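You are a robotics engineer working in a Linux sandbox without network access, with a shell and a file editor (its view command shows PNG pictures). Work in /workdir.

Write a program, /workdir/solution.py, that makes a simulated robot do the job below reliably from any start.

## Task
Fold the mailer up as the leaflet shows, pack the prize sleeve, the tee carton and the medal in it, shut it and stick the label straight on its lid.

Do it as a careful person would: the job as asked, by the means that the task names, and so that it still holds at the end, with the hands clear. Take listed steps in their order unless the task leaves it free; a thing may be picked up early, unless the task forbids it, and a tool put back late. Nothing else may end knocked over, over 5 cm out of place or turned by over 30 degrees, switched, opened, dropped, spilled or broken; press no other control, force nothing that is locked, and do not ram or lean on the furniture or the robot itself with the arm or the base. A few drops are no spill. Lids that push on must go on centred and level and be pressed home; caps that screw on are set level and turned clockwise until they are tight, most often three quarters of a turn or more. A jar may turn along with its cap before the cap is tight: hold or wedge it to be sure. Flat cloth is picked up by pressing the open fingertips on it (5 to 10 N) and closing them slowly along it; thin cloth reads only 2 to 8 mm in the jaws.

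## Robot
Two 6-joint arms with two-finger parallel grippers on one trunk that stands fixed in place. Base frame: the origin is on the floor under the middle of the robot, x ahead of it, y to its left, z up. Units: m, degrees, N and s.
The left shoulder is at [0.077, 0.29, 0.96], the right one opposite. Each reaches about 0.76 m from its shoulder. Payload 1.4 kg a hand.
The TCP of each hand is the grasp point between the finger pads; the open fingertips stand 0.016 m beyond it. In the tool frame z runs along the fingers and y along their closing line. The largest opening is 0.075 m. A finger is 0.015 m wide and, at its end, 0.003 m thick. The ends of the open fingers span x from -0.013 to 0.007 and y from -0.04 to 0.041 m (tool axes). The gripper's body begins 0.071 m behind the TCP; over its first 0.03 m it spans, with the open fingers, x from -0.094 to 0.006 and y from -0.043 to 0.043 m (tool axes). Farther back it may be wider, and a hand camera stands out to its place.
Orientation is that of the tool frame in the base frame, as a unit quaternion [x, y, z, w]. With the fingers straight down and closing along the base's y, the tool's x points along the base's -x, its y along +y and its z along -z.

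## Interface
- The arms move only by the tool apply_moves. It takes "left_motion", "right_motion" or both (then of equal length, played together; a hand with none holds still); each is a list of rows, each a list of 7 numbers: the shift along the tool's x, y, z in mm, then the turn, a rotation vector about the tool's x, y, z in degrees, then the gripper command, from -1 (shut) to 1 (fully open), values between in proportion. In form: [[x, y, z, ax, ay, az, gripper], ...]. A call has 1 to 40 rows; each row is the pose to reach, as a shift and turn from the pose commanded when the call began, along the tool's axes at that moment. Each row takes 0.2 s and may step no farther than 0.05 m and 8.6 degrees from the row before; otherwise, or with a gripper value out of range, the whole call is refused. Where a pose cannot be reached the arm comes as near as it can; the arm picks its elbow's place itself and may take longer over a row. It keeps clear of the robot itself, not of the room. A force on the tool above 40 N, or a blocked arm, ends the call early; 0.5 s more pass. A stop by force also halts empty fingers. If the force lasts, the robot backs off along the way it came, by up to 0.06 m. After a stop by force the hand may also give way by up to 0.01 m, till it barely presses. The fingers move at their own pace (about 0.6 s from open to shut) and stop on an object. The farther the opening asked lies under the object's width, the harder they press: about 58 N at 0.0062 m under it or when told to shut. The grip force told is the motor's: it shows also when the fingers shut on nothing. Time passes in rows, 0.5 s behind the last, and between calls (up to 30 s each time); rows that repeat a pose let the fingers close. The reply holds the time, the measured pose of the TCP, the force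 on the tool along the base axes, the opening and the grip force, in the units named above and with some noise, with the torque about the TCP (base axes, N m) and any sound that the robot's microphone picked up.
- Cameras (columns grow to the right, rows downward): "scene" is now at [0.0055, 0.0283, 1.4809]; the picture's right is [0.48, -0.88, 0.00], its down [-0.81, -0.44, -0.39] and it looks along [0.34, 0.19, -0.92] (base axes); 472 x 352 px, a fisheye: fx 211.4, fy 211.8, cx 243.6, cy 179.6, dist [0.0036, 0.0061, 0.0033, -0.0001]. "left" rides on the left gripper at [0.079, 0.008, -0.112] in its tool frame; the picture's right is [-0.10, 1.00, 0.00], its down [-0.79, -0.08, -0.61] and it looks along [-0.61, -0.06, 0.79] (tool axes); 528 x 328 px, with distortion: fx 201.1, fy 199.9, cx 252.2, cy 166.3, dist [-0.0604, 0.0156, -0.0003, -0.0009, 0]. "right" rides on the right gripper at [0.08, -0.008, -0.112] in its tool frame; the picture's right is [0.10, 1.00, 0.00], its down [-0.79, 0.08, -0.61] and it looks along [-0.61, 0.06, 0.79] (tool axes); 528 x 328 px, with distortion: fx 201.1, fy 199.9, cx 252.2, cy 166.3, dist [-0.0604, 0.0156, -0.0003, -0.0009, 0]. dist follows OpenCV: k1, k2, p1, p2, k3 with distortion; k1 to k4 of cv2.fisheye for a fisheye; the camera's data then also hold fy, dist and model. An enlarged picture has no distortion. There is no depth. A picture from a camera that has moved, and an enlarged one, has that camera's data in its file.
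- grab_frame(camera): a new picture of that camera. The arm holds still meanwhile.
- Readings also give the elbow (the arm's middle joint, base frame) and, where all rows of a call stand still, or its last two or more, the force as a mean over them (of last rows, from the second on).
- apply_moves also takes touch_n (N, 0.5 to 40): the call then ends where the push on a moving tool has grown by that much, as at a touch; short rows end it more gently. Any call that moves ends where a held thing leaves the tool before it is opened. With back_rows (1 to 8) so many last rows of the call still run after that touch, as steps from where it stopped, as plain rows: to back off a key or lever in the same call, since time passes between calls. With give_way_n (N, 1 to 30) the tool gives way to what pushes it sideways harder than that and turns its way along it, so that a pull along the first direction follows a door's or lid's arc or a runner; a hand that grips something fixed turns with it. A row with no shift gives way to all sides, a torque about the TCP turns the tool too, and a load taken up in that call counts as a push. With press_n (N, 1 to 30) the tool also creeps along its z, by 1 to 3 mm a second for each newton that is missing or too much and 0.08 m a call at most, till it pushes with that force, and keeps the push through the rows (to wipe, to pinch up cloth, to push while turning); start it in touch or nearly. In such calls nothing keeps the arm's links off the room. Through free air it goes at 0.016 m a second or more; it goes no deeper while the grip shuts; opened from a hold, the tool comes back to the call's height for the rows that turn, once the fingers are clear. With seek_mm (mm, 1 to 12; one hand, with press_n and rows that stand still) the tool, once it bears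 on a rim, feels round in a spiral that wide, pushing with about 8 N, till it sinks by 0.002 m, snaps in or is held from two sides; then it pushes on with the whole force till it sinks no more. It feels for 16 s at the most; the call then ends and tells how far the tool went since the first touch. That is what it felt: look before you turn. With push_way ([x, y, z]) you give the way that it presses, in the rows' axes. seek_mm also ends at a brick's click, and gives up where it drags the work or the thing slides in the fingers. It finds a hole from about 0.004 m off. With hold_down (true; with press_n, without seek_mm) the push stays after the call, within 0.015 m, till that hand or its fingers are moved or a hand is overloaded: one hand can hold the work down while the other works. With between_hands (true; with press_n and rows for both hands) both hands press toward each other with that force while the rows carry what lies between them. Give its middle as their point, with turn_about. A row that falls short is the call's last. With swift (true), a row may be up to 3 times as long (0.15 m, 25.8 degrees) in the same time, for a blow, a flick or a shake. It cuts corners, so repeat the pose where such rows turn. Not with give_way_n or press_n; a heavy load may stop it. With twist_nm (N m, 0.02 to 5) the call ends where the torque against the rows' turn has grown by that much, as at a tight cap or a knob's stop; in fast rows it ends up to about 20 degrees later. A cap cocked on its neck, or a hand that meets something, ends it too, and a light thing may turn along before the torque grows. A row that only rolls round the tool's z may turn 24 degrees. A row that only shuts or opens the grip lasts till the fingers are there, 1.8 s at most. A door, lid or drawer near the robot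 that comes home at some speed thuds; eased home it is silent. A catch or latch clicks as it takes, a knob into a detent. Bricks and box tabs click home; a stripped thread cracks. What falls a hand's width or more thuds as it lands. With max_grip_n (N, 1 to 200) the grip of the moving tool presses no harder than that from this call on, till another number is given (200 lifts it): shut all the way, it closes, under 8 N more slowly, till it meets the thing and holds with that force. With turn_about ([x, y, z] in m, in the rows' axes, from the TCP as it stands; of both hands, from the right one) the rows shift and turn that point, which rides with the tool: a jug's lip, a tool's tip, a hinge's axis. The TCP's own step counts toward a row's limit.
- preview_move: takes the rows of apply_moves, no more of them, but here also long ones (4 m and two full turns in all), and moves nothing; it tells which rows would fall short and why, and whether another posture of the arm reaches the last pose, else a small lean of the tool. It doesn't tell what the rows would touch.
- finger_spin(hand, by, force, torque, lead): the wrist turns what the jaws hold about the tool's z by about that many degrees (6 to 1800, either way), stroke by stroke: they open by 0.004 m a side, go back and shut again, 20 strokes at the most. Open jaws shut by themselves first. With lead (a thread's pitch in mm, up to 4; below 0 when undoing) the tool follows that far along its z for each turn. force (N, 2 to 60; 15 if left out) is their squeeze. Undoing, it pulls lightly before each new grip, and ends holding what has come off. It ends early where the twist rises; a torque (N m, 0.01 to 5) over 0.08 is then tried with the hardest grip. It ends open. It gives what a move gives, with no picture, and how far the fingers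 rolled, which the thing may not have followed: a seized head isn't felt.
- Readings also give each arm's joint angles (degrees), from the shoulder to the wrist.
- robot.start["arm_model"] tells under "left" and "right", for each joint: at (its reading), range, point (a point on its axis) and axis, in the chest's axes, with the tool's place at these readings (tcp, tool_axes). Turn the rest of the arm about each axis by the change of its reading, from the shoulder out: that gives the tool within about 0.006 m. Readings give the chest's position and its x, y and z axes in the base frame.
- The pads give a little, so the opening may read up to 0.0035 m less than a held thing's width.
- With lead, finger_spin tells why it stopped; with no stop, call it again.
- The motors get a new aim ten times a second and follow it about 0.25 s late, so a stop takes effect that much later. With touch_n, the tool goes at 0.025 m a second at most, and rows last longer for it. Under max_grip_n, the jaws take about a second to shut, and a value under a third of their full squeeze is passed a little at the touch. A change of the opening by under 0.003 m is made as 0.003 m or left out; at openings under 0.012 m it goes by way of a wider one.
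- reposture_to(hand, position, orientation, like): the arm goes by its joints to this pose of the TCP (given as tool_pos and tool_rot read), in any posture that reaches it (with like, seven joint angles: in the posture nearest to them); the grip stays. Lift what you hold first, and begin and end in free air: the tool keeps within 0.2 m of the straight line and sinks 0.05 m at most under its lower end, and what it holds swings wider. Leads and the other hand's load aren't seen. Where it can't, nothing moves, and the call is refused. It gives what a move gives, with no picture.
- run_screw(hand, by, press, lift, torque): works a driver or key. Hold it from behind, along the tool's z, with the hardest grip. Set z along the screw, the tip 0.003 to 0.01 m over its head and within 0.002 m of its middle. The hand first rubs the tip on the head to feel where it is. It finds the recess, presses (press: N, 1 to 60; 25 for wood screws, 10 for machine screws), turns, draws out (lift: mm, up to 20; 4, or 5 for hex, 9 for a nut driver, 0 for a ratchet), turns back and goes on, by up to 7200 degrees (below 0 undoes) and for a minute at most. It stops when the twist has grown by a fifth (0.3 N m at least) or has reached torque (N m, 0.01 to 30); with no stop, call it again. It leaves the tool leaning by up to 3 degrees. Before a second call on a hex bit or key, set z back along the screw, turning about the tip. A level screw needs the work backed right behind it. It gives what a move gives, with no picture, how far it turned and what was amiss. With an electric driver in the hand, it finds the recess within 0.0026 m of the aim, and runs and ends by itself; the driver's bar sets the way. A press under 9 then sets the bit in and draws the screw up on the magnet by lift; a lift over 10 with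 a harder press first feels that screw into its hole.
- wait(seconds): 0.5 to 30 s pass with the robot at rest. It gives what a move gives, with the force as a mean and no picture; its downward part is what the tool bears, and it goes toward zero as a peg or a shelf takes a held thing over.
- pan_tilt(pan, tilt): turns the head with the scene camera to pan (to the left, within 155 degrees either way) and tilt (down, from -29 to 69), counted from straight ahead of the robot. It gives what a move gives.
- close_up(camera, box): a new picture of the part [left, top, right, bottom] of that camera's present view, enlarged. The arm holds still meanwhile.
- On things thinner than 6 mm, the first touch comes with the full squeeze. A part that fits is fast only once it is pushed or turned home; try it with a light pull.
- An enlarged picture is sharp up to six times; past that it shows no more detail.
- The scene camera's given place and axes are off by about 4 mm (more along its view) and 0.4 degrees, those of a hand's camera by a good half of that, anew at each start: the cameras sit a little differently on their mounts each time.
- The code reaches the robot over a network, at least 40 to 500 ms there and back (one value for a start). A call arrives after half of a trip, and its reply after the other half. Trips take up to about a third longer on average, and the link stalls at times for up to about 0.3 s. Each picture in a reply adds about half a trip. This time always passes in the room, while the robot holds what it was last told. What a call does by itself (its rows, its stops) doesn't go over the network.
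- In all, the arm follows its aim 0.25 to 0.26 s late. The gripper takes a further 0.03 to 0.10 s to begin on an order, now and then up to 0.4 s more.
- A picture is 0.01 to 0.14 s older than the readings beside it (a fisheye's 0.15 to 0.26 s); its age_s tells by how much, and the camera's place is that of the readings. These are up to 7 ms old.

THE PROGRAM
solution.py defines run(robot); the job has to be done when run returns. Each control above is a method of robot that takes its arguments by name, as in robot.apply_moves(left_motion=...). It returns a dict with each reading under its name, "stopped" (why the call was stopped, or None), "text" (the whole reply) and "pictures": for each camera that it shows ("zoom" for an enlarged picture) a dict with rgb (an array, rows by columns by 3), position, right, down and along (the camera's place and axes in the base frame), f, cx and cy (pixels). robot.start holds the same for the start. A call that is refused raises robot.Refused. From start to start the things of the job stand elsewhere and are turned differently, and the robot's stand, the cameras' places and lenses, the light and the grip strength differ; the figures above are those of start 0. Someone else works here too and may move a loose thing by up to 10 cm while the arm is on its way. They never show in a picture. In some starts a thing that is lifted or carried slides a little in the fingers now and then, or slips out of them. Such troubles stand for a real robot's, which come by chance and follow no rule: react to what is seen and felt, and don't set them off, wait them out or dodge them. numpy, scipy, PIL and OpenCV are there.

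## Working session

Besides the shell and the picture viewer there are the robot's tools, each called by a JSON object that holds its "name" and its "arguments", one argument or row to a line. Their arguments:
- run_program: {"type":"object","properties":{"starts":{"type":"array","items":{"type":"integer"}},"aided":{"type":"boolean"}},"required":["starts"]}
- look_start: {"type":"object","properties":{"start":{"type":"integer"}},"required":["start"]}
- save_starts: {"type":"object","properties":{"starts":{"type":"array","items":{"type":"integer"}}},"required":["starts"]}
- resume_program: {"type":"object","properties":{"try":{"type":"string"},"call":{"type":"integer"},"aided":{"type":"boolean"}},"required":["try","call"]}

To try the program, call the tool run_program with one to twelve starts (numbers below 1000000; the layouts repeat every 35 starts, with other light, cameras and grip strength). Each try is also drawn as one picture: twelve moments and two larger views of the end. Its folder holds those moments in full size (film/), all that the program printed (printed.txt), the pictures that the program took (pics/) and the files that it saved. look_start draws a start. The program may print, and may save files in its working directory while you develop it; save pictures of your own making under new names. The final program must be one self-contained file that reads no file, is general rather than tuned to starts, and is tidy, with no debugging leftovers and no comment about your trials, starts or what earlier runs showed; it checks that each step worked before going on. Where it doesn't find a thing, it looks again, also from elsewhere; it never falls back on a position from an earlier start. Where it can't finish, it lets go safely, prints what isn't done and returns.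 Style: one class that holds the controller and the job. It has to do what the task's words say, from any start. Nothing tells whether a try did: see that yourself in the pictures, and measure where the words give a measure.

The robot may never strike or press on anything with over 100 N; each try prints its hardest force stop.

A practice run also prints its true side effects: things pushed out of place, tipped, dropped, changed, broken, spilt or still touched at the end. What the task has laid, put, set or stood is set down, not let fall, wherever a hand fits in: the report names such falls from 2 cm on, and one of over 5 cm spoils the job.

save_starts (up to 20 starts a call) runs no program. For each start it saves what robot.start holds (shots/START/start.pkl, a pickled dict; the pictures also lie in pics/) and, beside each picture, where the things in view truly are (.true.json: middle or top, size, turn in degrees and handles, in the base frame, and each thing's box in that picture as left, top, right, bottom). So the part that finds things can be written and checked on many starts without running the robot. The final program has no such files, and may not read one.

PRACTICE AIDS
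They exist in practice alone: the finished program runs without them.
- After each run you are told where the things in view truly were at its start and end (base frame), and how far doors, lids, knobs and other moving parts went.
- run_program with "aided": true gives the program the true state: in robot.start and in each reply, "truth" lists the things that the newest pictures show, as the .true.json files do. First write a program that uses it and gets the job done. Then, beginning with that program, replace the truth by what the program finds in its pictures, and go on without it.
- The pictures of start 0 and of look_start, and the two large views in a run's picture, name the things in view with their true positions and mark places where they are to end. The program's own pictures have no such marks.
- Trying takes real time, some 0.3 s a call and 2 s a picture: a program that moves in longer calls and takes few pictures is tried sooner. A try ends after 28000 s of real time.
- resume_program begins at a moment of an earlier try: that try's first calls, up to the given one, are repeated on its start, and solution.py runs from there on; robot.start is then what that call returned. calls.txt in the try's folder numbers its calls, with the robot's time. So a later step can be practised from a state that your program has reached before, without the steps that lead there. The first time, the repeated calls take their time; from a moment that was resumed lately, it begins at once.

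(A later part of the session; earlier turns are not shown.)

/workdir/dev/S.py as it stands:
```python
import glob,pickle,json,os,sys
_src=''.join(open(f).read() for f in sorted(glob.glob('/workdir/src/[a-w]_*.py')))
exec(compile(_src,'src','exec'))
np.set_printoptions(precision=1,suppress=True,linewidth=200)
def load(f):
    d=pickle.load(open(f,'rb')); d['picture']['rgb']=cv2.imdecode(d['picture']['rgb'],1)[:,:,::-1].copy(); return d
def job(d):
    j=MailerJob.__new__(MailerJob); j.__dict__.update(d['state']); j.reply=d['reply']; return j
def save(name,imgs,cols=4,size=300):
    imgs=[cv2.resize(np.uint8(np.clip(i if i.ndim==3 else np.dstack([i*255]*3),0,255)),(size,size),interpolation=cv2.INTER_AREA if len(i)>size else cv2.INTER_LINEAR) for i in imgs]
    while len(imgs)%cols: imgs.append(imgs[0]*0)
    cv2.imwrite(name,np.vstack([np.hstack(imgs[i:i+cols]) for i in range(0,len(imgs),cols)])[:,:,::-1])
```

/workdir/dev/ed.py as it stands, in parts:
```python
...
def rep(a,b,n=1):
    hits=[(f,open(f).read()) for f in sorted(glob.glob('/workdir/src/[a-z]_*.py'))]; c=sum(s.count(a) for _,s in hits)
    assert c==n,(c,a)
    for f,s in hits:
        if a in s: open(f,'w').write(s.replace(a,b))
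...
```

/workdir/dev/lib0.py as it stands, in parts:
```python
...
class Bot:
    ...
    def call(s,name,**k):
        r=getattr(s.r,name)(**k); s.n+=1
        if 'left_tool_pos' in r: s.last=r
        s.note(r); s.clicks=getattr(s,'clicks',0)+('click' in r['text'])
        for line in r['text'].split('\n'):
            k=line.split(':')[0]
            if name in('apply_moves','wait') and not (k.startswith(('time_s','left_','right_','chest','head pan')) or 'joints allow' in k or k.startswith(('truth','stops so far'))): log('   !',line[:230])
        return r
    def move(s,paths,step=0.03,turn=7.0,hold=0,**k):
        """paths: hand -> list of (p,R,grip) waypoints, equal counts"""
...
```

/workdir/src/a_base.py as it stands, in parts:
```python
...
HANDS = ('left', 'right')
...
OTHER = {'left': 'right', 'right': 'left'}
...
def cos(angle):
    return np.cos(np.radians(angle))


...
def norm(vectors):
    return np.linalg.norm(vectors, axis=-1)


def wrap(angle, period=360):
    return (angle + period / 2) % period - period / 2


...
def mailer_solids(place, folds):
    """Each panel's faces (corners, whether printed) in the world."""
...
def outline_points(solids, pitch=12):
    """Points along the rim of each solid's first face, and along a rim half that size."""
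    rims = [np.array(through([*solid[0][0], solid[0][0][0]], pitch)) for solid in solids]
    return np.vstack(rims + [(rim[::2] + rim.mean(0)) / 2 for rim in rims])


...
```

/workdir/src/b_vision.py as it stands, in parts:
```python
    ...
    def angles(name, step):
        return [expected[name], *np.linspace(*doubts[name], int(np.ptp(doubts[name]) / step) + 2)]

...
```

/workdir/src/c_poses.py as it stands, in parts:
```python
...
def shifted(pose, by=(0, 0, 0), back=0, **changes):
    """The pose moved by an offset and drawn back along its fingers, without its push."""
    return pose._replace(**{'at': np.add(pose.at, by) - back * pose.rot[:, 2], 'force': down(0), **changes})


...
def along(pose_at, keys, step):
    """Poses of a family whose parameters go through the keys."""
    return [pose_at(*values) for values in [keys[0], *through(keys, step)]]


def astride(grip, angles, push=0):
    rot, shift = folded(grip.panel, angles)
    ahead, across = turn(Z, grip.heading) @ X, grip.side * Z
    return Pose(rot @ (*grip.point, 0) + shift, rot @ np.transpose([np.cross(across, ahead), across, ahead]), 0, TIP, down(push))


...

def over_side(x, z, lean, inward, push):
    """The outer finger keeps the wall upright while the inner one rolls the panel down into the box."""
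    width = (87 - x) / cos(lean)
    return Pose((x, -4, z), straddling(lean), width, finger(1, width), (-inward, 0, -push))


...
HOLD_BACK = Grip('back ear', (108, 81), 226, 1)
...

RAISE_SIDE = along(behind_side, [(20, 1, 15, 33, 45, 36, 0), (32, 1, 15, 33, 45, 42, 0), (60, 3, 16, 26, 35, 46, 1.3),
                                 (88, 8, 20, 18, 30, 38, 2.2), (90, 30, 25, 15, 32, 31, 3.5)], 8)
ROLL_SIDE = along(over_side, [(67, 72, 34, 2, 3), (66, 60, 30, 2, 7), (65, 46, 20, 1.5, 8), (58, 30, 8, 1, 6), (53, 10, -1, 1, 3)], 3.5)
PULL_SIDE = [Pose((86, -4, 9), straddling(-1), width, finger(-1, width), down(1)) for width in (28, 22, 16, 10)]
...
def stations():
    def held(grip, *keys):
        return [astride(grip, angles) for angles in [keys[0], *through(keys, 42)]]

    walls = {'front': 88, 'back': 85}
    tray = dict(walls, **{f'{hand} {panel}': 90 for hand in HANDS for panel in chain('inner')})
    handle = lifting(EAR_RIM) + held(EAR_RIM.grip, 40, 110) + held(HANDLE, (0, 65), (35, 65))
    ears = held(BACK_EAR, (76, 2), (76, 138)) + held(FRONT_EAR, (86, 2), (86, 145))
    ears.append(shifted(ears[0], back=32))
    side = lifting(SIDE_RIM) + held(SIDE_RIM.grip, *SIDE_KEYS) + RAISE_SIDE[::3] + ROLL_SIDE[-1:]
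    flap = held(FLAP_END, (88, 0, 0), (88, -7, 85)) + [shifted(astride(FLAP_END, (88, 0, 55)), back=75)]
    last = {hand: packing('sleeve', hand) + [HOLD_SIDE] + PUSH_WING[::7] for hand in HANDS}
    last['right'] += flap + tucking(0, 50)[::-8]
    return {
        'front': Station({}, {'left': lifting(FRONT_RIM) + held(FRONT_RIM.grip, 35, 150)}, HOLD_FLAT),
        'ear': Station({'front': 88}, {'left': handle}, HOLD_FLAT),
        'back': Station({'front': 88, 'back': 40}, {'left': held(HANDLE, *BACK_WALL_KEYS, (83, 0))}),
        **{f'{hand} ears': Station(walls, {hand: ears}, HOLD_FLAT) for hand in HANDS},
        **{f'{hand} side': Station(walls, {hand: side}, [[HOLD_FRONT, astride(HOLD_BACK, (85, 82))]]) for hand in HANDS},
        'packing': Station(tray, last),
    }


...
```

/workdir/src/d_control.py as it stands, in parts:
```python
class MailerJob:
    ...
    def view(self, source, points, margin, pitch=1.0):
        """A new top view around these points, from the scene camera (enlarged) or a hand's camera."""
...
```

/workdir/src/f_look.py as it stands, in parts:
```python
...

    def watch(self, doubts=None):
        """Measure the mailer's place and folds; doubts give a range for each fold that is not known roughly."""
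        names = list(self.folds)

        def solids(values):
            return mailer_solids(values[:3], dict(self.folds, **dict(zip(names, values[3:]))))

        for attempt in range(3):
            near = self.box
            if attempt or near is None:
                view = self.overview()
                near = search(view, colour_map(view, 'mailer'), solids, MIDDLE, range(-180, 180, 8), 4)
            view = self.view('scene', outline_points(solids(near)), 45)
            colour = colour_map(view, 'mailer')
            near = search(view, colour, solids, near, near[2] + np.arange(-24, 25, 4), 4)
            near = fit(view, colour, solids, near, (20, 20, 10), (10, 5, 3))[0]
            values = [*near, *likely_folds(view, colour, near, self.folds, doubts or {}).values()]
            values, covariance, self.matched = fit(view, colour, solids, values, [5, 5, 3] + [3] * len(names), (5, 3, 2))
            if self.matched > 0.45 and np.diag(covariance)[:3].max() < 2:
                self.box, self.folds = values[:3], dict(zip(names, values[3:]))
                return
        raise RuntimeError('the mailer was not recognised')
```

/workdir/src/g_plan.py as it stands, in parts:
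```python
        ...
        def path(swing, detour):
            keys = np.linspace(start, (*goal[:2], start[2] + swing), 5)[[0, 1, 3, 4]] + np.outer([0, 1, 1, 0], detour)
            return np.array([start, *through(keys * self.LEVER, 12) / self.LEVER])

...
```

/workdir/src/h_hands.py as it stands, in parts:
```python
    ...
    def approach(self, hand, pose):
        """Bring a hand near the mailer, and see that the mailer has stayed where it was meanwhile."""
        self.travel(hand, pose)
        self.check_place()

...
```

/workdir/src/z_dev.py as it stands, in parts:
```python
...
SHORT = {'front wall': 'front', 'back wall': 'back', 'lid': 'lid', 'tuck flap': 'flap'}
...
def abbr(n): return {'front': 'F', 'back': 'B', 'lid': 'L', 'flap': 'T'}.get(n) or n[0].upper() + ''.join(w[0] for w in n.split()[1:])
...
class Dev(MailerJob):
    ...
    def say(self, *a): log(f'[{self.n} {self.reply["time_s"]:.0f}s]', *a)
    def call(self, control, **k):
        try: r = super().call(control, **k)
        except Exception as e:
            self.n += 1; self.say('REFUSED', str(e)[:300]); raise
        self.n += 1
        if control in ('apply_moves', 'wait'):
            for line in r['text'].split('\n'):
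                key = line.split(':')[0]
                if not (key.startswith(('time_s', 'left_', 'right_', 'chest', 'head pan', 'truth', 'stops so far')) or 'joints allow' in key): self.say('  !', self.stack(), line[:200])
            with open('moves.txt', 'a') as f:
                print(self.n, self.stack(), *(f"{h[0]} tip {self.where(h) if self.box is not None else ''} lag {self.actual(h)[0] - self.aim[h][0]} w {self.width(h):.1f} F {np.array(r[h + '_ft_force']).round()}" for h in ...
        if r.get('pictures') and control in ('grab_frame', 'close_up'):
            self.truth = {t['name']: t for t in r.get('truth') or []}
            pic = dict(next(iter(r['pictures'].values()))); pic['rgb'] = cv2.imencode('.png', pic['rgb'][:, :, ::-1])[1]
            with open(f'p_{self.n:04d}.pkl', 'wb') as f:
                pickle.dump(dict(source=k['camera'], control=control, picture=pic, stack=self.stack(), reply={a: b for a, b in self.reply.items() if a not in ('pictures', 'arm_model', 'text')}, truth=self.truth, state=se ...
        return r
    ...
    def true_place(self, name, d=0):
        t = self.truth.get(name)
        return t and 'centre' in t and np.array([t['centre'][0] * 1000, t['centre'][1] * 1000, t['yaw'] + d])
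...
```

{"name": "resume_program", "arguments": {
  "try": "074_start12",
  "call": 17
}}

```text
start 12: the program ran to its end; ended at 17 s after 0 calls; force stops 0; side effects: none; picture: runs/077_start12/film.png
truly, at the start (base frame, m): mailer middle [0.384, 0.056, 0.741], turned -91.0 degrees; prize sleeve middle [0.609, 0.286, 0.761], turned -170.0 degrees; mailer inside top [0.388, 0.056, 0.743], turned -91.0 degrees; tee carton middle [0.455, 0.383, 0.749], turned 111.0 degrees; medal middle [0.355, -0.209, 0.749], turned -172.0 degrees; label middle [0.602, -0.17, 0.804], turned -97.0 degrees; mailer right front ear middle [0.307, -0.044, 0.741], turned to -0.0 degrees (shut 90.0, open 0.0); mailer right outer wall middle [0.383, -0.056, 0.741], turned to -0.0 degrees (shut 90.0, open 0.0); mailer right wall top middle [0.383, -0.088, 0.741], turned to -0.0 degrees (shut 90.0, open 0.0); mailer front wall middle [0.307, 0.057, 0.741], turned to 0.0 degrees (shut 90.0, open 0.0); mailer right inner wall middle [0.382, -0.119, 0.741], turned to -0.0 degrees (shut 90.0, open 0.0); mailer right back ear middle [0.459, -0.046, 0.741], turned to 0.0 degrees (shut 90.0, open 0.0); mailer left front ear middle [0.309, 0.158, 0.741], turned to -0.0 degrees (shut 90.0, open 0.0); mailer back wall middle [0.462, 0.055, 0.741], turned to -0.0 degrees (shut 90.0, open 0.0); mailer left outer wall middle [0.385, 0.168, 0.741], turned to -0.0 degrees (shut 90.0, open 0.0); mailer right lid wing middle [0.537, -0.038, 0.741], turned to 0.0 degrees (shut 90.0, open 0.0)
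truly, at the end (base frame, m): mailer middle [0.384, 0.056, 0.741], turned -91.0 degrees; prize sleeve middle [0.609, 0.286, 0.761], turned -170.0 degrees; mailer inside top [0.388, 0.056, 0.743], turned -91.0 degrees; tee carton middle [0.455, 0.383, 0.749], turned 111.0 degrees; medal middle [0.355, -0.209, 0.749], turned -172.0 degrees; label middle [0.602, -0.17, 0.804], turned -97.0 degrees; mailer left inner wall middle [0.386, 0.231, 0.741], turned to -0.0 degrees (shut 90.0, open 0.0); mailer left wall top middle [0.386, 0.2, 0.741], turned to -0.0 degrees (shut 90.0, open 0.0); mailer left front ear middle [0.309, 0.158, 0.741], turned to -0.0 degrees (shut 90.0, open 0.0); mailer left outer wall middle [0.385, 0.168, 0.741], turned to -0.0 degrees (shut 90.0, open 0.0); mailer right inner wall middle [0.382, -0.119, 0.741], turned to -0.0 degrees (shut 90.0, open 0.0); mailer left back ear middle [0.461, 0.156, 0.741], turned to 0.0 degrees (shut 90.0, open 0.0)
truly, parts that move: mailer right front ear turns from 90 (shut) to 0 (open) degrees: -0 at the start, -0 to -0 on the way, -0 at the end; mailer right outer wall turns from 90 (shut) to 0 (open) degrees: -0 at the start, -0 to -0 on the way, -0 at the end; mailer right wall top turns from 90 (shut) to 0 (open) degrees: -0 at the start, -0 to -0 on the way, -0 at the end; mailer front wall turns from 90 (shut) to 0 (open) degrees: 0 at the start, 0 to 0 on the way, 0 at the end; mailer right inner wall turns from 90 (shut) to 0 (open) degrees: -0 at the start, -0 to -0 on the way, -0 at the end; mailer right back ear turns from 90 (shut) to 0 (open) degrees: 0 at the start, 0 to 0 on the way, 0 at the end; mailer left front ear turns from 90 (shut) to 0 (open) degrees: -0 at the start, -0 to -0 on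 the way, -0 at the end; mailer back wall turns from 90 (shut) to 0 (open) degrees: -0 at the start, -0 to -0 on the way, -0 at the end
clock 21:09:24 17 17.1
```

```bash
cd /workdir; sed -n 1,112p src/b_vision.py; cat dev/ed.py
```

```text
# ---------------------------------------------------------------- seeing

View = namedtuple('View', 'rgb seen eye corner pitch focal')  # a picture laid out on the table top


def project(camera, points):
    offset = (np.asarray(points) + TABLE) / 1000 - camera['position']
    x, y, z = (offset @ camera[axis] for axis in ('right', 'down', 'along'))
    k = camera.get('dist', np.zeros(5))
    if camera.get('model') == 'fisheye':
        radius = np.hypot(x, y) + 1e-9
        angle = np.arctan2(radius, z)
        scale = angle * np.polyval([*k[::-1], 1], angle ** 2) / radius
        x, y = x * scale, y * scale
    else:
        x, y = x / np.maximum(z, 1e-3), y / np.maximum(z, 1e-3)
        r2 = np.minimum(x * x + y * y, 4)
        scale = 1 + k[0] * r2 + k[1] * r2 ** 2 + np.clip(2 * (k[2] * y + k[3] * x), -0.1, 0.1)
        x, y = x * scale + k[3] * r2, y * scale + k[2] * r2
    return np.stack([camera['cx'] + camera['f'] * x, camera['cy'] + camera.get('fy', camera['f']) * y], -1)


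def top_view(camera, centre, radius, pitch, spheres):
    """Resample a picture on the table top; what the robot's spheres hide counts as not seen."""
    count, eye = int(radius / pitch / 16 + 1) * 32, camera['position'] * 1000 - TABLE
    corner = np.asarray(centre[:2]) - count * pitch / 2
    steps = (np.arange(count) + 0.5) * pitch
    grid = np.stack([*np.meshgrid(corner[0] + steps, corner[1] + steps), np.zeros((count, count))], -1)
    pixels = np.clip(project(camera, grid), -10, 5000).astype(np.float32)
    rgb = cv2.remap(camera['rgb'].astype(np.float32), pixels[..., 0], pixels[..., 1], cv2.INTER_LINEAR)
    inside = ((pixels > 1) & (pixels < np.array(camera['rgb'].shape[1::-1]) - 2)).all(-1)
    rays, (centres, radii) = grid[2::4, 2::4] - eye, spheres
    tangent = norm(centres - eye) ** 2 - radii ** 2
    hidden = (rays / norm(rays)[..., None] @ (centres - eye)[tangent > 0].T > np.sqrt(tangent[tangent > 0])).any(-1)
    return View(rgb, np.float32(inside & ~hidden.repeat(4, 0).repeat(4, 1)), eye, corner, pitch, camera['f'])


def shadow(eye, points):
    """Where the rays from the eye through the points meet the table."""
    points = np.asarray(points, float)
    return eye[:2] + (points[..., :2] - eye[:2]) * eye[2] / np.maximum(eye[2] - points[..., 2:], 10)


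def shrink(image, factor):
    return cv2.resize(image, None, fx=1 / factor, fy=1 / factor, interpolation=cv2.INTER_AREA)


def disc(view, radius):
    return cv2.getStructuringElement(cv2.MORPH_ELLIPSE, (round(radius / view.pitch) * 2 + 1,) * 2)


def colour_map(view, thing):
    """How much each pixel looks like the thing, from 0 to 1."""
    red, green, blue = np.moveaxis(cv2.GaussianBlur(view.rgb, (0, 0), 0.6), -1, 0) + 4

    def above(a, b, ratio, softness):
        return np.clip(np.log(a / b / ratio) / softness + 0.5, 0, 1)

    brown = (view.seen > 0) & (red > 1.15 * green) & (green > blue)
    table = [np.median(channel[brown]) if brown.any() else 100 for channel in (red, green, blue)]
    red, green, blue = red / table[0], green / table[1], blue / table[2]
    if thing == 'mailer':
        return above(green, red, 1.38, 0.45) * above(green, blue, 0.7, 0.1)
    if thing == 'table':
        return above(red, blue, 0.8, 0.1) * above(blue, red, 0.7, 0.1) * above(green, blue, 0.8, 0.1)
    if thing == 'sleeve':
        colour = above(blue, green, 1.6, 0.4) * above(red, green, 0.85, 0.1)
    elif thing == 'tee carton':
        colour = above(red, green, 1.3, 0.25) * above(red, blue, 1.3, 0.2)
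    elif thing == 'medal':
        gold = above(green, blue, 1.45, 0.3) * above(green, red, 0.8, 0.1) * above(red, green, 0.85, 0.1)
        case = above(blue, red, 1.5, 0.3) * above(blue, green, 1.18, 0.1) * above(green, red, 1.08, 0.1)
        colour = np.maximum(gold, case * cv2.dilate(gold, disc(view, 25)))
    else:
        bright = min(2.05 if thing == 'label' else 1.6, 220 / table[2])
        colour = above(blue, 1, bright, 0.3) * above(red, 1, 1.15, 0.1) * above(green, red, 0.95, 0.1)
    return cv2.morphologyEx(colour, cv2.MORPH_CLOSE, disc(view, 6))


def render(view, solids, coarse):
    """The share of each pixel, at a coarser pitch, that the solids' printed faces cover."""
    fine = 4
    canvas = np.zeros((len(view.seen) // coarse * fine,) * 2, np.uint8)
    for solid in sorted(solids, key=lambda faces: -norm(faces[0][0].mean(0) - view.eye)):
        for face, printed in solid:
            corners = (shadow(view.eye, face) - view.corner) * fine / coarse / view.pitch - 0.5
            if cv2.contourArea(corners.astype(np.float32), oriented=True) > 0:
                cv2.fillPoly(canvas, [np.round(corners * 16).astype(np.int32)], 255 * printed, shift=4)
    return shrink(canvas, fine) / np.float32(255)


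def missing(view, name, place, base=0):
    """Whether the view shows that a prize is not at this place."""
    top = render(view, [thing_solids(name, place, base)[0][:1]], 1) * view.seen
    return np.sum(top * colour_map(view, name)) < 0.3 * np.sum(top)


def likely_folds(view, colour, place, expected, doubts):
    """The fold angles, those in doubt within their ranges, with which the mailer covers its colour best."""
    def best(trials, coarse):
        vote = shrink((2 * colour - 1) * view.seen, coarse) * (coarse * view.pitch) ** 2
        return max(trials, key=lambda trial: np.sum(vote * render(view, mailer_solids(place, trial), coarse))
                   - sum(min(abs(trial[name] - expected[name]), 40) for name in doubts) * 2)

    def angles(name, step):
        return [expected[name], *np.linspace(*doubts[name], int(np.ptp(doubts[name]) / step) + 2)]

    folds = best([dict(expected, **dict(zip(doubts, trial))) for trial in product(*(angles(name, 24) for name in doubts))], 4)
    for name in doubts:
        folds = best([dict(folds, **{name: angle}) for angle in angles(name, 4)], 2)
    return folds

import glob
def rep(a,b,n=1):
    hits=[(f,open(f).read()) for f in sorted(glob.glob('/workdir/src/[a-z]_*.py'))]; c=sum(s.count(a) for _,s in hits)
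    assert c==n,(c,a)
    for f,s in hits:
        if a in s: open(f,'w').write(s.replace(a,b))
def redef(name,new):
    import re
    for f in sorted(glob.glob('/workdir/src/[a-w]_*.py')):
        s=open(f).read(); ind=re.match(r' *',new.lstrip('\n'))[0] if new else '    '
        m=re.search(rf'^{ind}def {name}\(.*?\n(?=\n*(?: {{0,{len(ind)}}}\S|\Z))',s,re.S|re.M)
        if m: open(f,'w').write(s[:m.start()]+(new.strip('\n')+'\n' if new else '')+s[m.end()+(0 if new else 1):]); return
    raise KeyError(name)
```

```bash
cd /workdir; python3 - <<'E'
import sys; sys.path.insert(0,'dev')
from ed import *
rep("""for h in HANDS if h + '_motion' in k), file=f)""","""for h in HANDS if h + '_motion' in k or norm(self.aim[h][4])), file=f)""")
rep("""    def watch(self, doubts=None):
        self.doubts""","""    def peek(self, tag, *cams):
        for c in cams: self.call('grab_frame', camera=c)
        T0 = dict(self.truth) if cams else {}
        self.view('scene', outline_points(mailer_solids(self.box, self.folds)), 20); T0.update(self.truth); self.truth = T0
        T = {SHORT.get(n[7:]): t.get('now') for n, t in self.truth.items() if SHORT.get(n[7:])}; p = self.true_place('mailer')
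        self.say('peek', tag, '' if p is None else f"off {wrap(p - self.box)} tilt {self.truth['mailer']['tilt']}", ' '.join(f'{abbr(n)}={T[n]:.0f}' for n in self.folds if abs(T.get(n, 0)) > 2.5))
    def watch(self, doubts=None):
        self.doubts""")
E
cat > src/x5.py <<'E'

def _run(self, hand='left'):
    self.watch()
    self.approach(hand, shifted(RAISE_SIDE[0], (45, 0, 60)))
    self.move(hand, shifted(RAISE_SIDE[0], (35, 0, 10)), *RAISE_SIDE[:7], step=20); self.peek('r7', hand)
    for a, b in ((7, 10), (10, 12), (12, 14)):
        self.move(hand, *RAISE_SIDE[a:b], step=20); self.peek(f'r{b}', hand)
    for a, b in ((0, 3), (3, 6), (6, 10), (10, 15), (15, 30)):
        self.move(hand, *ROLL_SIDE[a:b], step=10, swing=3); self.peek(f'o{b}', hand)
Dev.run = _run
E
dev/mk x=x5.py from=074_12:288
```

```text
(no output)
```

{"name": "resume_program", "arguments": {
  "try": "074_start12",
  "call": 288,
  "aided": true
}}

```text
start 12: the program ran to its end; ended at 721 s after 30 calls; force stops 0; side effects: pz box right back ear is still touched; pz box left inner is still touched; picture: runs/078_start12/film.png
truly, at the start (base frame, m): mailer middle [0.384, 0.056, 0.741], turned -91.0 degrees; prize sleeve middle [0.609, 0.286, 0.761], turned -170.0 degrees; mailer inside top [0.388, 0.056, 0.743], turned -91.0 degrees; tee carton middle [0.455, 0.383, 0.749], turned 111.0 degrees; medal middle [0.355, -0.209, 0.749], turned -172.0 degrees; label middle [0.602, -0.17, 0.804], turned -97.0 degrees; mailer right front ear middle [0.307, -0.044, 0.741], turned to -0.0 degrees (shut 90.0, open 0.0); mailer right outer wall middle [0.383, -0.056, 0.741], turned to -0.0 degrees (shut 90.0, open 0.0); mailer right wall top middle [0.383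, -0.088, 0.741], turned to -0.0 degrees (shut 90.0, open 0.0); mailer front wall middle [0.307, 0.057, 0.741], turned to 0.0 degrees (shut 90.0, open 0.0); mailer right inner wall middle [0.382, -0.119, 0.741], turned to -0.0 degrees (shut 90.0, open 0.0); mailer right back ear middle [0.459, -0.046, 0.741], turned to 0.0 degrees (shut 90.0, open 0.0); mailer left front ear middle [0.309, 0.158, 0.741], turned to -0.0 degrees (shut 90.0, open 0.0); mailer back wall middle [0.462, 0.055, 0.741], turned to -0.0 degrees (shut 90.0, open 0.0); mailer left outer wall middle [0.385, 0.168, 0.741], turned to -0.0 degrees (shut 90.0, open 0.0); mailer right lid wing middle [0.537, -0.038, 0.741], turned to 0.0 degrees (shut 90.0, open 0.0)
truly, at the end (base frame, m): mailer middle [0.393, 0.034, 0.741], turned -84.0 degrees; prize sleeve middle [0.6, 0.401, 0.761], turned -180.0 degrees; mailer inside top [0.397, 0.035, 0.743], turned -84.0 degrees; medal middle [0.343, -0.306, 0.749], turned -150.0 degrees; label middle [0.602, -0.17, 0.804], turned -97.0 degrees; mailer left inner wall middle [0.385, 0.1, 0.772], turned to 58.4 degrees (shut 90.0, open 0.0); mailer left front ear middle [0.355, 0.11, 0.769], turned to 89.4 degrees (shut 90.0, open 0.0); mailer left outer wall middle [0.383, 0.117, 0.77], turned to 89.4 degrees (shut 90.0, open 0.0); mailer right back ear middle [0.43, -0.045, 0.769], turned to 81.6 degrees (shut 90.0, open 0.0); mailer left wall top middle [0.384, 0.114, 0.798], turned to 98.2 degrees (shut 90.0, open 0.0); mailer right front ear middle [0.373, -0.05, 0.769], turned to 85.1 degrees (shut 90.0, open 0.0); mailer right outer wall middle [0.405, -0.077, 0.742], turned to 0.6 degrees (shut 90.0, open 0.0); mailer right lid wing middle [0.453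, -0.052, 0.846], turned to 0.8 degrees (shut 90.0, open 0.0); mailer right wall top middle [0.409, -0.109, 0.742], turned to -0.1 degrees (shut 90.0, open 0.0); mailer front wall middle [0.343, 0.028, 0.77], turned to 87.4 degrees (shut 90.0, open 0.0); mailer back wall middle [0.442, 0.04, 0.77], turned to 89.3 degrees (shut 90.0, open 0.0)
truly, parts that move: mailer right front ear turns from 90 (shut) to 0 (open) degrees: -0 at the start, -25.8 to 144.6 on the way, 85.1 at the end; mailer right outer wall turns from 90 (shut) to 0 (open) degrees: -0 at the start, -3.2 to 0.7 on the way, 0.6 at the end; mailer right wall top turns from 90 (shut) to 0 (open) degrees: -0 at the start, -0.2 to 1.3 on the way, -0.1 at the end; mailer front wall turns from 90 (shut) to 0 (open) degrees: 0 at the start, 0 to 147.3 on the way, 87.4 at the end; mailer right inner wall turns from 90 (shut) to 0 (open) degrees: -0 at the start, -0.1 to 1.5 on the way, 0.1 at the end; mailer right back ear turns from 90 (shut) to 0 (open) degrees: 0 at the start, -1.3 to 137.5 on the way, 81.6 at the end; mailer left front ear turns from 90 (shut) to 0 (open) degrees: -0 at the start, -25.8 to 144.6 on the way, 89.4 at the end; mailer back wall turns from 90 (shut) to 0 (open) degrees: -0 at the start, -0 to 138 on the way, 89.3 at the end
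```

```bash
cd /workdir; dev/lg 078_start12 0 | sed -E 's/ R[a-z]+=[-0-9]+//g'; sed -E 's/ +/ /g' runs/078_start12/moves.txt | cut -c1-170; ls runs/078_start12/p_* | tr '\n' ' ' | sed 's#runs/078_start12/##g'
```

```text
289 watch [390.6 39.9 -84.8] m0.90 err [-3.4 3.9 -0.8] F=87 B=90 Lo=27 Li=12 Lfe=87 Lbe=81 Lw=-5
294 peek r7 off [ 3.4 -3.9 0.8] Lo=59 Lt=3 Li=15 Lfe=86 Lw=-6
297 peek r10 off [ 2.4 -4.9 0.8] Lo=83 Lt=4 Li=16 Lfe=89 Lw=-6
300 peek r12 off [ 1.4 -5.9 1.8] Lo=90 Lt=8 Li=19 Lfe=90 Lbe=90 Lw=-6
303 peek r14 off [ 1.4 -5.9 1.8] Lo=90 Lt=20 Li=27 Lfe=90 Lbe=90 Lw=-6
306 peek o3 off [ 1.4 -5.9 1.8] Lo=90 Lt=58 Li=26 Lfe=90 Lbe=90 Lw=-6
309 peek o6 off [ 1.4 -5.9 1.8] Lo=90 Lt=99 Li=24 Lfe=90 Lbe=90
312 peek o10 off [ 1.4 -5.9 1.8] Lo=90 Lt=99 Li=46 Lfe=90 Lbe=90
315 peek o15 off [ 1.4 -5.9 1.8] Lo=90 Lt=99 Li=56 Lfe=90 Lbe=90
318 peek o30 off [ 2.4 -5.9 0.8] Lo=89 Lt=98 Li=58 Lfe=89 Lbe=89
290 approach>travel l tip [231.6 -4.2 85.7] lag [-0.3 0.8 -0.2] w 35.8 F [-1. 1. 0.] r tip [82.5 21.3 33.7] lag [-0.4 1.5 0.4] w 1.9 F [1. 0. 5.]
292 move l tip [142. -4. 70.2] lag [ 0.2 -1.4 1.8] w 45.7 F [ 0. -0. -2.] r tip [82.5 21.3 33.7] lag [-0.4 1.5 0.4] w 1.9 F [1. 1. 6.]
295 move l tip [105.2 -5. 76.8] lag [-0.7 -3.3 2. ] w 41.7 F [ 0. 2. -1.] r tip [82.6 21.3 33.7] lag [-0.4 1.4 0.4] w 1.9 F [1. 1. 5.]
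298 move l tip [90.3 -7.1 72.9] lag [-2.8 -2. 0.3] w 34.7 F [-1. 1. 2.] r tip [82.8 21.3 33.7] lag [-0.4 1.2 0.4] w 1.9 F [0. 0. 5.]
301 move l tip [83.2 -6.9 68.5] lag [-2.8 0.1 0.6] w 30.6 F [-2. 2. 4.] r tip [83.1 21.5 34. ] lag [-0.2 0.9 0.6] w 1.9 F [1. 1. 6.]
304 move l tip [75.2 -6.5 60.4] lag [-2.2 -1.5 0.8] w 24.8 F [-0. 1. 6.] r tip [83.2 21.5 33.9] lag [-0.2 0.9 0.6] w 1.9 F [1. 1. 5.]
307 move l tip [75.6 -6.4 48.2] lag [-2.2 -0.9 -3.3] w 24.8 F [0. 1. 5.] r tip [83.2 21.5 33.9] lag [-0.2 0.9 0.6] w 1.9 F [2. 0. 4.]
310 move l tip [73. -7.7 39.7] lag [-3.3 -3.2 -2.3] w 22.1 F [ 1. -0. 5.] r tip [83.2 21.4 33.9] lag [-0.3 0.9 0.6] w 1.9 F [1. 0. 5.]
313 move l tip [ 70.3 -13. 21.5] lag [-8.4 -2.8 -6.3] w 28.3 F [-0. 0. 2.] r tip [83.2 21.4 33.9] lag [-0.3 0.9 0.6] w 1.9 F [ 1. -1. 5.]
316 move l tip [66.6 -9.9 6.9] lag [-5.4 -3.7 -3.3] w 34.3 F [ 0. -0. 0.] r tip [83.5 21.5 33.8] lag [-0.2 0.6 0.5] w 1.9 F [ 0. -0. 5.]
p_0289.pkl p_0291.pkl p_0293.pkl p_0294.pkl p_0296.pkl p_0297.pkl p_0299.pkl p_0300.pkl p_0302.pkl p_0303.pkl p_0305.pkl p_0306.pkl p_0308.pkl p_0309.pkl p_0311.pkl p_0312.pkl p_0314.pkl p_0315.pkl p_0317.pkl p_0318.pkl 
```

```bash
cd /workdir; cat > src/x5.py <<'E'

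def _run(self, hand='left'):
    self.watch()
    self.approach(hand, shifted(RAISE_SIDE[0], (45, 0, 60)))
    self.move(hand, shifted(RAISE_SIDE[0], (35, 0, 10)), *RAISE_SIDE, step=20, hold=1); self.peek('r', hand, OTHER[hand])
    for a, b in ((0, 6), (6, 30)):
        self.move(hand, *ROLL_SIDE[a:b], step=10, swing=3); self.peek(f'o{b}', hand, OTHER[hand])
Dev.run = _run
E
dev/mk x=x5.py from=074_12:288
```

```text
(no output)
```

{"name": "resume_program", "arguments": {
  "try": "074_start12",
  "call": 288,
  "aided": true
}}

```text
start 12: the program ran to its end; ended at 714 s after 15 calls; force stops 0; side effects: pz box right back ear is still touched; pz box left roll is still touched; pz box flap is still touched; picture: runs/079_start12/film.png
truly, at the start (base frame, m): mailer middle [0.384, 0.056, 0.741], turned -91.0 degrees; prize sleeve middle [0.609, 0.286, 0.761], turned -170.0 degrees; mailer inside top [0.388, 0.056, 0.743], turned -91.0 degrees; tee carton middle [0.455, 0.383, 0.749], turned 111.0 degrees; medal middle [0.355, -0.209, 0.749], turned -172.0 degrees; label middle [0.602, -0.17, 0.804], turned -97.0 degrees; mailer right front ear middle [0.307, -0.044, 0.741], turned to -0.0 degrees (shut 90.0, open 0.0); mailer right outer wall middle [0.383, -0.056, 0.741], turned to -0.0 degrees (shut 90.0, open 0.0); mailer right wall top middle [0.383, -0.088, 0.741], turned to -0.0 degrees (shut 90.0, open 0.0); mailer front wall middle [0.307, 0.057, 0.741], turned to 0.0 degrees (shut 90.0, open 0.0); mailer right inner wall middle [0.382, -0.119, 0.741], turned to -0.0 degrees (shut 90.0, open 0.0); mailer right back ear middle [0.459, -0.046, 0.741], turned to 0.0 degrees (shut 90.0, open 0.0); mailer left front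 ear middle [0.309, 0.158, 0.741], turned to -0.0 degrees (shut 90.0, open 0.0); mailer back wall middle [0.462, 0.055, 0.741], turned to -0.0 degrees (shut 90.0, open 0.0); mailer left outer wall middle [0.385, 0.168, 0.741], turned to -0.0 degrees (shut 90.0, open 0.0); mailer right lid wing middle [0.537, -0.038, 0.741], turned to 0.0 degrees (shut 90.0, open 0.0)
truly, at the end (base frame, m): mailer middle [0.414, 0.007, 0.741], turned -90.0 degrees; prize sleeve middle [0.6, 0.401, 0.761], turned -180.0 degrees; mailer inside top [0.418, 0.007, 0.743], turned -90.0 degrees; tee carton middle [0.377, 0.439, 0.749], turned 150.0 degrees; medal middle [0.343, -0.306, 0.749], turned -150.0 degrees; label middle [0.602, -0.17, 0.804], turned -97.0 degrees; mailer left wall top middle [0.414, 0.086, 0.798], turned to 98.9 degrees (shut 90.0, open 0.0); mailer right back ear middle [0.441, -0.075, 0.769], turned to 82.9 degrees (shut 90.0, open 0.0); mailer right front ear middle [0.384, -0.075, 0.769], turned to 85.1 degrees (shut 90.0, open 0.0); mailer left outer wall middle [0.414, 0.09, 0.77], turned to 90.5 degrees (shut 90.0, open 0.0); mailer left inner wall middle [0.414, 0.057, 0.787], turned to 12.8 degrees (shut 90.0, open 0.0); mailer right outer wall middle [0.413, -0.105, 0.742], turned to 0.6 degrees (shut 90.0, open 0.0); mailer left front ear middle [0.384, 0.086, 0.769], turned to 91.7 degrees (shut 90.0, open 0.0); mailer left lid wing middle [0.463, 0.1, 0.846], turned to -5.7 degrees (shut 90.0, open 0.0); mailer right lid wing middle [0.46, -0.086, 0.846], turned to 0.8 degrees (shut 90.0, open 0.0); mailer right wall top middle [0.413, -0.137, 0.742], turned to -0.1 degrees (shut 90.0, open 0.0)
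truly, parts that move: mailer right front ear turns from 90 (shut) to 0 (open) degrees: -0 at the start, -0 to 85.1 on the way, 85.1 at the end; mailer right outer wall turns from 90 (shut) to 0 (open) degrees: -0 at the start, -0 to 0.6 on the way, 0.6 at the end; mailer right wall top turns from 90 (shut) to 0 (open) degrees: -0 at the start, -0.1 to -0 on the way, -0.1 at the end; mailer front wall turns from 90 (shut) to 0 (open) degrees: 0 at the start, 0 to 88 on the way, 88 at the end; mailer right inner wall turns from 90 (shut) to 0 (open) degrees: -0 at the start, -0 to 0.1 on the way, 0.1 at the end; mailer right back ear turns from 90 (shut) to 0 (open) degrees: 0 at the start, 0 to 90.1 on the way, 82.9 at the end; mailer left front ear turns from 90 (shut) to 0 (open) degrees: -0 at the start, -0 to 92.3 on the way, 91.7 at the end; mailer back wall turns from 90 (shut) to 0 (open) degrees: -0 at the start, -0 to 89.1 on the way, 89.1 at the end
```

```bash
cd /workdir; dev/lg 079_start12 0 | sed -E 's/ R[a-z]+=[-0-9]+//g'; sed -E 's/ +/ /g' runs/079_start12/moves.txt | cut -c1-170; BARE=1 python3 dev/show.py runs/079_start12/p_029[3478].pkl
```

```text
289 watch [390.6 39.9 -84.8] m0.90 err [-3.4 3.9 -0.8] F=87 B=90 Lo=27 Li=12 Lfe=87 Lbe=81 Lw=-5
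295 peek r off [ -5.6 -13.9 7.8] Lo=90 Lt=3 Li=13 Lfe=90 Lbe=90 Lw=-6
299 peek o6 off [ -0.6 -23.9 6.8] Lo=90 Lt=10 Li=13 Lfe=91 Lbe=91 Lw=-6
303 peek o30 off [ 23.4 -32.9 -5.2] Lo=90 Lt=99 Li=13 Lfe=92 Lw=-6
290 approach>travel l tip [231.3 -3.9 85.5] lag [ 0. 0.5 -0.3] w 35.8 F [-2. 1. 1.] r tip [82.5 21.4 33.7] lag [-0.4 1.5 0.4] w 1.9 F [1. 0. 5.]
292 move l tip [ 88.7 -15. 59.3] lag [-10.9 4.5 -8.1] w 30.4 F [-1. 1. 1.] r tip [84. 21.6 34. ] lag [-0.1 0.1 0.7] w 1.9 F [1. 2. 4.]
296 move l tip [75.8 -9.1 58.6] lag [-4.8 -0.6 7. ] w 24.8 F [-5. 8. 17.] r tip [92.8 24.6 33.5] lag [ 3.6 -7.8 0.1] w 2.1 F [ 2. -2. 4.]
300 move l tip [62.4 26.4 54.2] lag [29.4 -4.6 43. ] w 34.0 F [-10. 11. 27.] r tip [111.2 29.4 33.5] lag [ 9.8 -24.6 0. ] w 2.4 F [ 2. -6. 4.]
```

View /tmp/a.png

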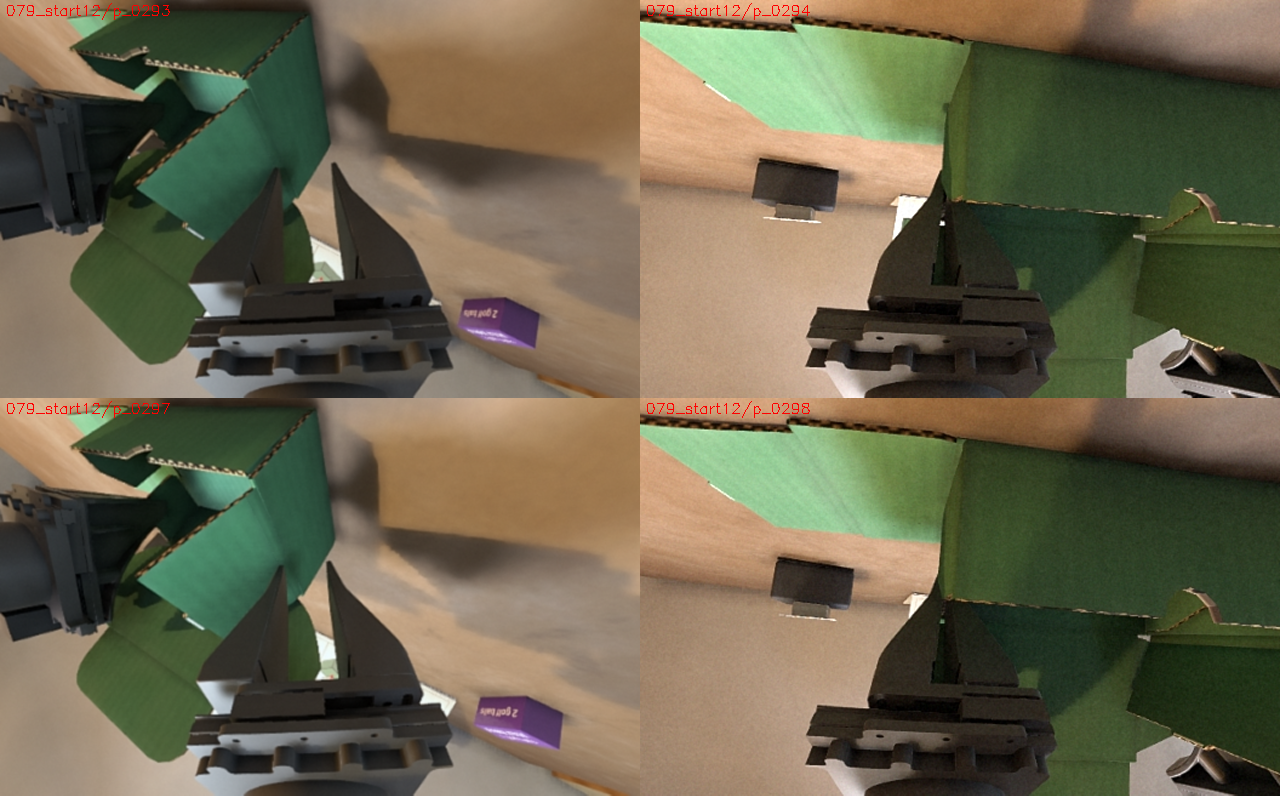

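```bash
cd /workdir; python3 - <<'E'
import sys; sys.path.insert(0,'dev')
from ed import *
rep("""RAISE_SIDE = along(behind_side, [(20, 1, 15, 33, 45, 36, 0), (32, 1, 15, 33, 45, 42, 0), (60, 3, 16, 26, 35, 46, 1.3),
                                 (88, 8, 20, 18, 30, 38, 2.2), (90, 30, 25, 15, 32, 31, 3.5)], 8)
""","")
rep('''def over_side(x, z''','''def raising(outer=30, top=0, inner=15):
    """Poses that stand a side wall up from these angles and tip its inner panel over."""
    keys = np.array([(min(outer - 8, 20), 1, 15, 33, 45, 36, 0), (32, 1, 15, 33, 45, 42, 0), (60, 3, 16, 32, 35, 46, 1.2),
                     (88, 8, 20, 30, 30, 38, 1.8), (90, 20, 24, 26, 32, 34, 2.4), (90, 40, 25, 16, 32, 28, 3.3)])
    curl = top + inner
    keys[:, 1:3] = np.maximum(keys[:, 1:3], (min(curl - 15, 60), min(curl - 60, 30)))
    keys[:, 3] = np.minimum(keys[:, 3], np.interp(curl, (30, 65), (33, 16)))
    return along(behind_side, keys, 4)


def over_side(x, z''')
rep("RAISE_SIDE[::3]","raising()[::6]")
rep("""        self.approach(hand, shifted(RAISE_SIDE[0], (45, 0, 60)))
        self.move(hand, shifted(RAISE_SIDE[0], (35, 0, 10)), *RAISE_SIDE, step=20, hold=1)
""","""        path = raising(*self.angles(hand, 'inner'))
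        self.approach(hand, shifted(path[0], (45, 0, 60)))
        self.move(hand, shifted(path[0], (35, 0, 10)), *path, step=20, hold=1)
""")
E
cat > src/x5.py <<'E'

def _run(self, hand='left'):
    self.move('right', astride(HOLD_BACK, (90, 81), 12), hold=1)
    self.watch()
    path = raising(*self.angles(hand, 'inner'))
    self.approach(hand, shifted(path[0], (45, 0, 60)))
    self.move(hand, shifted(path[0], (35, 0, 10)), *path, step=20, hold=1); self.peek('r')
    self.move(hand, *ROLL_SIDE, step=10, swing=3); self.peek('o')
Dev.run = _run
E
dev/mk x=x5.py from=074_12:288
```

```text
(no output)
```

{"name": "resume_program", "arguments": {
  "try": "074_start12",
  "call": 288,
  "aided": true
}}

```text
start 12: the program ran to its end; ended at 716 s after 8 calls; force stops 0; side effects: pz box right back ear is still touched; pz box left side is still touched; pz box left roll is still touched; pz box left inner is still touched; picture: runs/080_start12/film.png
truly, at the start (base frame, m): mailer middle [0.384, 0.056, 0.741], turned -91.0 degrees; prize sleeve middle [0.609, 0.286, 0.761], turned -170.0 degrees; mailer inside top [0.388, 0.056, 0.743], turned -91.0 degrees; tee carton middle [0.455, 0.383, 0.749], turned 111.0 degrees; medal middle [0.355, -0.209, 0.749], turned -172.0 degrees; label middle [0.602, -0.17, 0.804], turned -97.0 degrees; mailer right front ear middle [0.307, -0.044, 0.741], turned to -0.0 degrees (shut 90.0, open 0.0); mailer right outer wall middle [0.383, -0.056, 0.741], turned to -0.0 degrees (shut 90.0, open 0.0); mailer right wall top middle [0.383, -0.088, 0.741], turned to -0.0 degrees (shut 90.0, open 0.0); mailer front wall middle [0.307, 0.057, 0.741], turned to 0.0 degrees (shut 90.0, open 0.0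); mailer right inner wall middle [0.382, -0.119, 0.741], turned to -0.0 degrees (shut 90.0, open 0.0); mailer right back ear middle [0.459, -0.046, 0.741], turned to 0.0 degrees (shut 90.0, open 0.0); mailer left front ear middle [0.309, 0.158, 0.741], turned to -0.0 degrees (shut 90.0, open 0.0); mailer back wall middle [0.462, 0.055, 0.741], turned to -0.0 degrees (shut 90.0, open 0.0); mailer left outer wall middle [0.385, 0.168, 0.741], turned to -0.0 degrees (shut 90.0, open 0.0); mailer right lid wing middle [0.537, -0.038, 0.741], turned to 0.0 degrees (shut 90.0, open 0.0)
truly, at the end (base frame, m): mailer middle [0.399, 0.032, 0.741], turned -86.0 degrees; prize sleeve middle [0.6, 0.401, 0.761], turned -180.0 degrees; mailer inside top [0.403, 0.032, 0.743], turned -86.0 degrees; tee carton middle [0.377, 0.439, 0.749], turned 150.0 degrees; medal middle [0.343, -0.306, 0.749], turned -150.0 degrees; label middle [0.602, -0.17, 0.804], turned -97.0 degrees; mailer left wall top middle [0.394, 0.111, 0.8], turned to 73.1 degrees (shut 90.0, open 0.0); mailer right back ear middle [0.433, -0.05, 0.769], turned to 79.8 degrees (shut 90.0, open 0.0); mailer left inner wall middle [0.396, 0.081, 0.796], turned to 26.1 degrees (shut 90.0, open 0.0); mailer right front ear middle [0.375, -0.052, 0.769], turned to 85.1 degrees (shut 90.0, open 0.0); mailer left outer wall middle [0.394, 0.115, 0.77], turned to 90.4 degrees (shut 90.0, open 0.0); mailer right outer wall middle [0.406, -0.08, 0.742], turned to 0.6 degrees (shut 90.0, open 0.0); mailer left front ear middle [0.365, 0.11, 0.769], turned to 90.1 degrees (shut 90.0, open 0.0); mailer left back ear middle [0.422, 0.113, 0.769], turned to 90.0 degrees (shut 90.0, open 0.0); mailer left lid wing middle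 [0.445, 0.127, 0.846], turned to -5.7 degrees (shut 90.0, open 0.0); mailer right lid wing middle [0.455, -0.058, 0.846], turned to 0.8 degrees (shut 90.0, open 0.0)
truly, parts that move: mailer right front ear turns from 90 (shut) to 0 (open) degrees: -0 at the start, -0 to 85.1 on the way, 85.1 at the end; mailer right outer wall turns from 90 (shut) to 0 (open) degrees: -0 at the start, -0 to 0.6 on the way, 0.6 at the end; mailer right wall top turns from 90 (shut) to 0 (open) degrees: -0 at the start, -0.1 to -0 on the way, -0.1 at the end; mailer front wall turns from 90 (shut) to 0 (open) degrees: 0 at the start, 0 to 88 on the way, 88 at the end; mailer right inner wall turns from 90 (shut) to 0 (open) degrees: -0 at the start, -0 to 0.1 on the way, 0.1 at the end; mailer right back ear turns from 90 (shut) to 0 (open) degrees: 0 at the start, 0 to 81.1 on the way, 79.8 at the end; mailer left front ear turns from 90 (shut) to 0 (open) degrees: -0 at the start, -0 to 90.1 on the way, 90.1 at the end; mailer back wall turns from 90 (shut) to 0 (open) degrees: -0 at the start, -0 to 89.3 on the way, 89.3 at the end
```

```bash
cd /workdir; dev/lg 080_start12 0 | sed -E 's/ R[a-z]+=[-0-9]+//g'; sed -E 's/ +/ /g' runs/080_start12/moves.txt | cut -c1-170
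```

```text
290 watch [390.4 40. -84.8] m0.91 err [-3.6 4. -0.8] F=87 B=90 Lo=26 Li=12 Lfe=87 Lbe=82 Lw=-5
294 peek r off [ 2.6 -5. 0.8] Lo=90 Lt=33 Li=30 Lfe=90 Lbe=90 Lw=-6
296 peek o off [ 8.6 -8. -1.2] Lo=90 Lt=73 Li=26 Lfe=90 Lbe=90 Lw=-6
289 move r tip [82.9 18.6 31.5] lag [-2.7 1.1 -1.8] w 1.9 F [-1. -0. 11.]
291 approach>travel l tip [232.6 -3.6 82.2] lag [ 0.4 0.6 -0.4] w 35.8 F [ 0. -0. 0.] r tip [83.1 19.1 31.5] lag [-2.7 1.1 -1.8] w 1.9 F [ 0. -0. 10.]
293 move l tip [72.7 -6.9 69.1] lag [-2.3 -4.8 2.8] w 27.0 F [-1. 1. 3.] r tip [83.8 19.3 31.2] lag [-2.4 0.4 -2. ] w 1.9 F [-0. 2. 10.]
295 move l tip [62.6 12.3 54.8] lag [15.6 -6. 43.7] w 33.0 F [-11. 3. 29.] r tip [88.1 20.9 30.8] lag [-0.5 -3.4 -2.5] w 1.9 F [-0. -1. 10.]
```

```bash
cd /workdir; python3 - <<'E'
import sys; sys.path.insert(0,'dev')
from ed import *
rep("(88, 8, 20, 30, 30, 38, 1.8), (90, 20, 24, 26, 32, 34, 2.4), (90, 40, 25, 16, 32, 28, 3.3)","(88, 8, 20, 30, 30, 40, 1.8), (90, 20, 24, 24, 32, 38, 2.4), (90, 36, 26, 15, 32, 36, 3.3)")
rep("width = (87 - x) / cos(lean)","width = (np.interp(z, (40, 70), (87, 97)) - x) / cos(lean)")
E
dev/mk x=x5.py from=074_12:288
```

```text
(no output)
```

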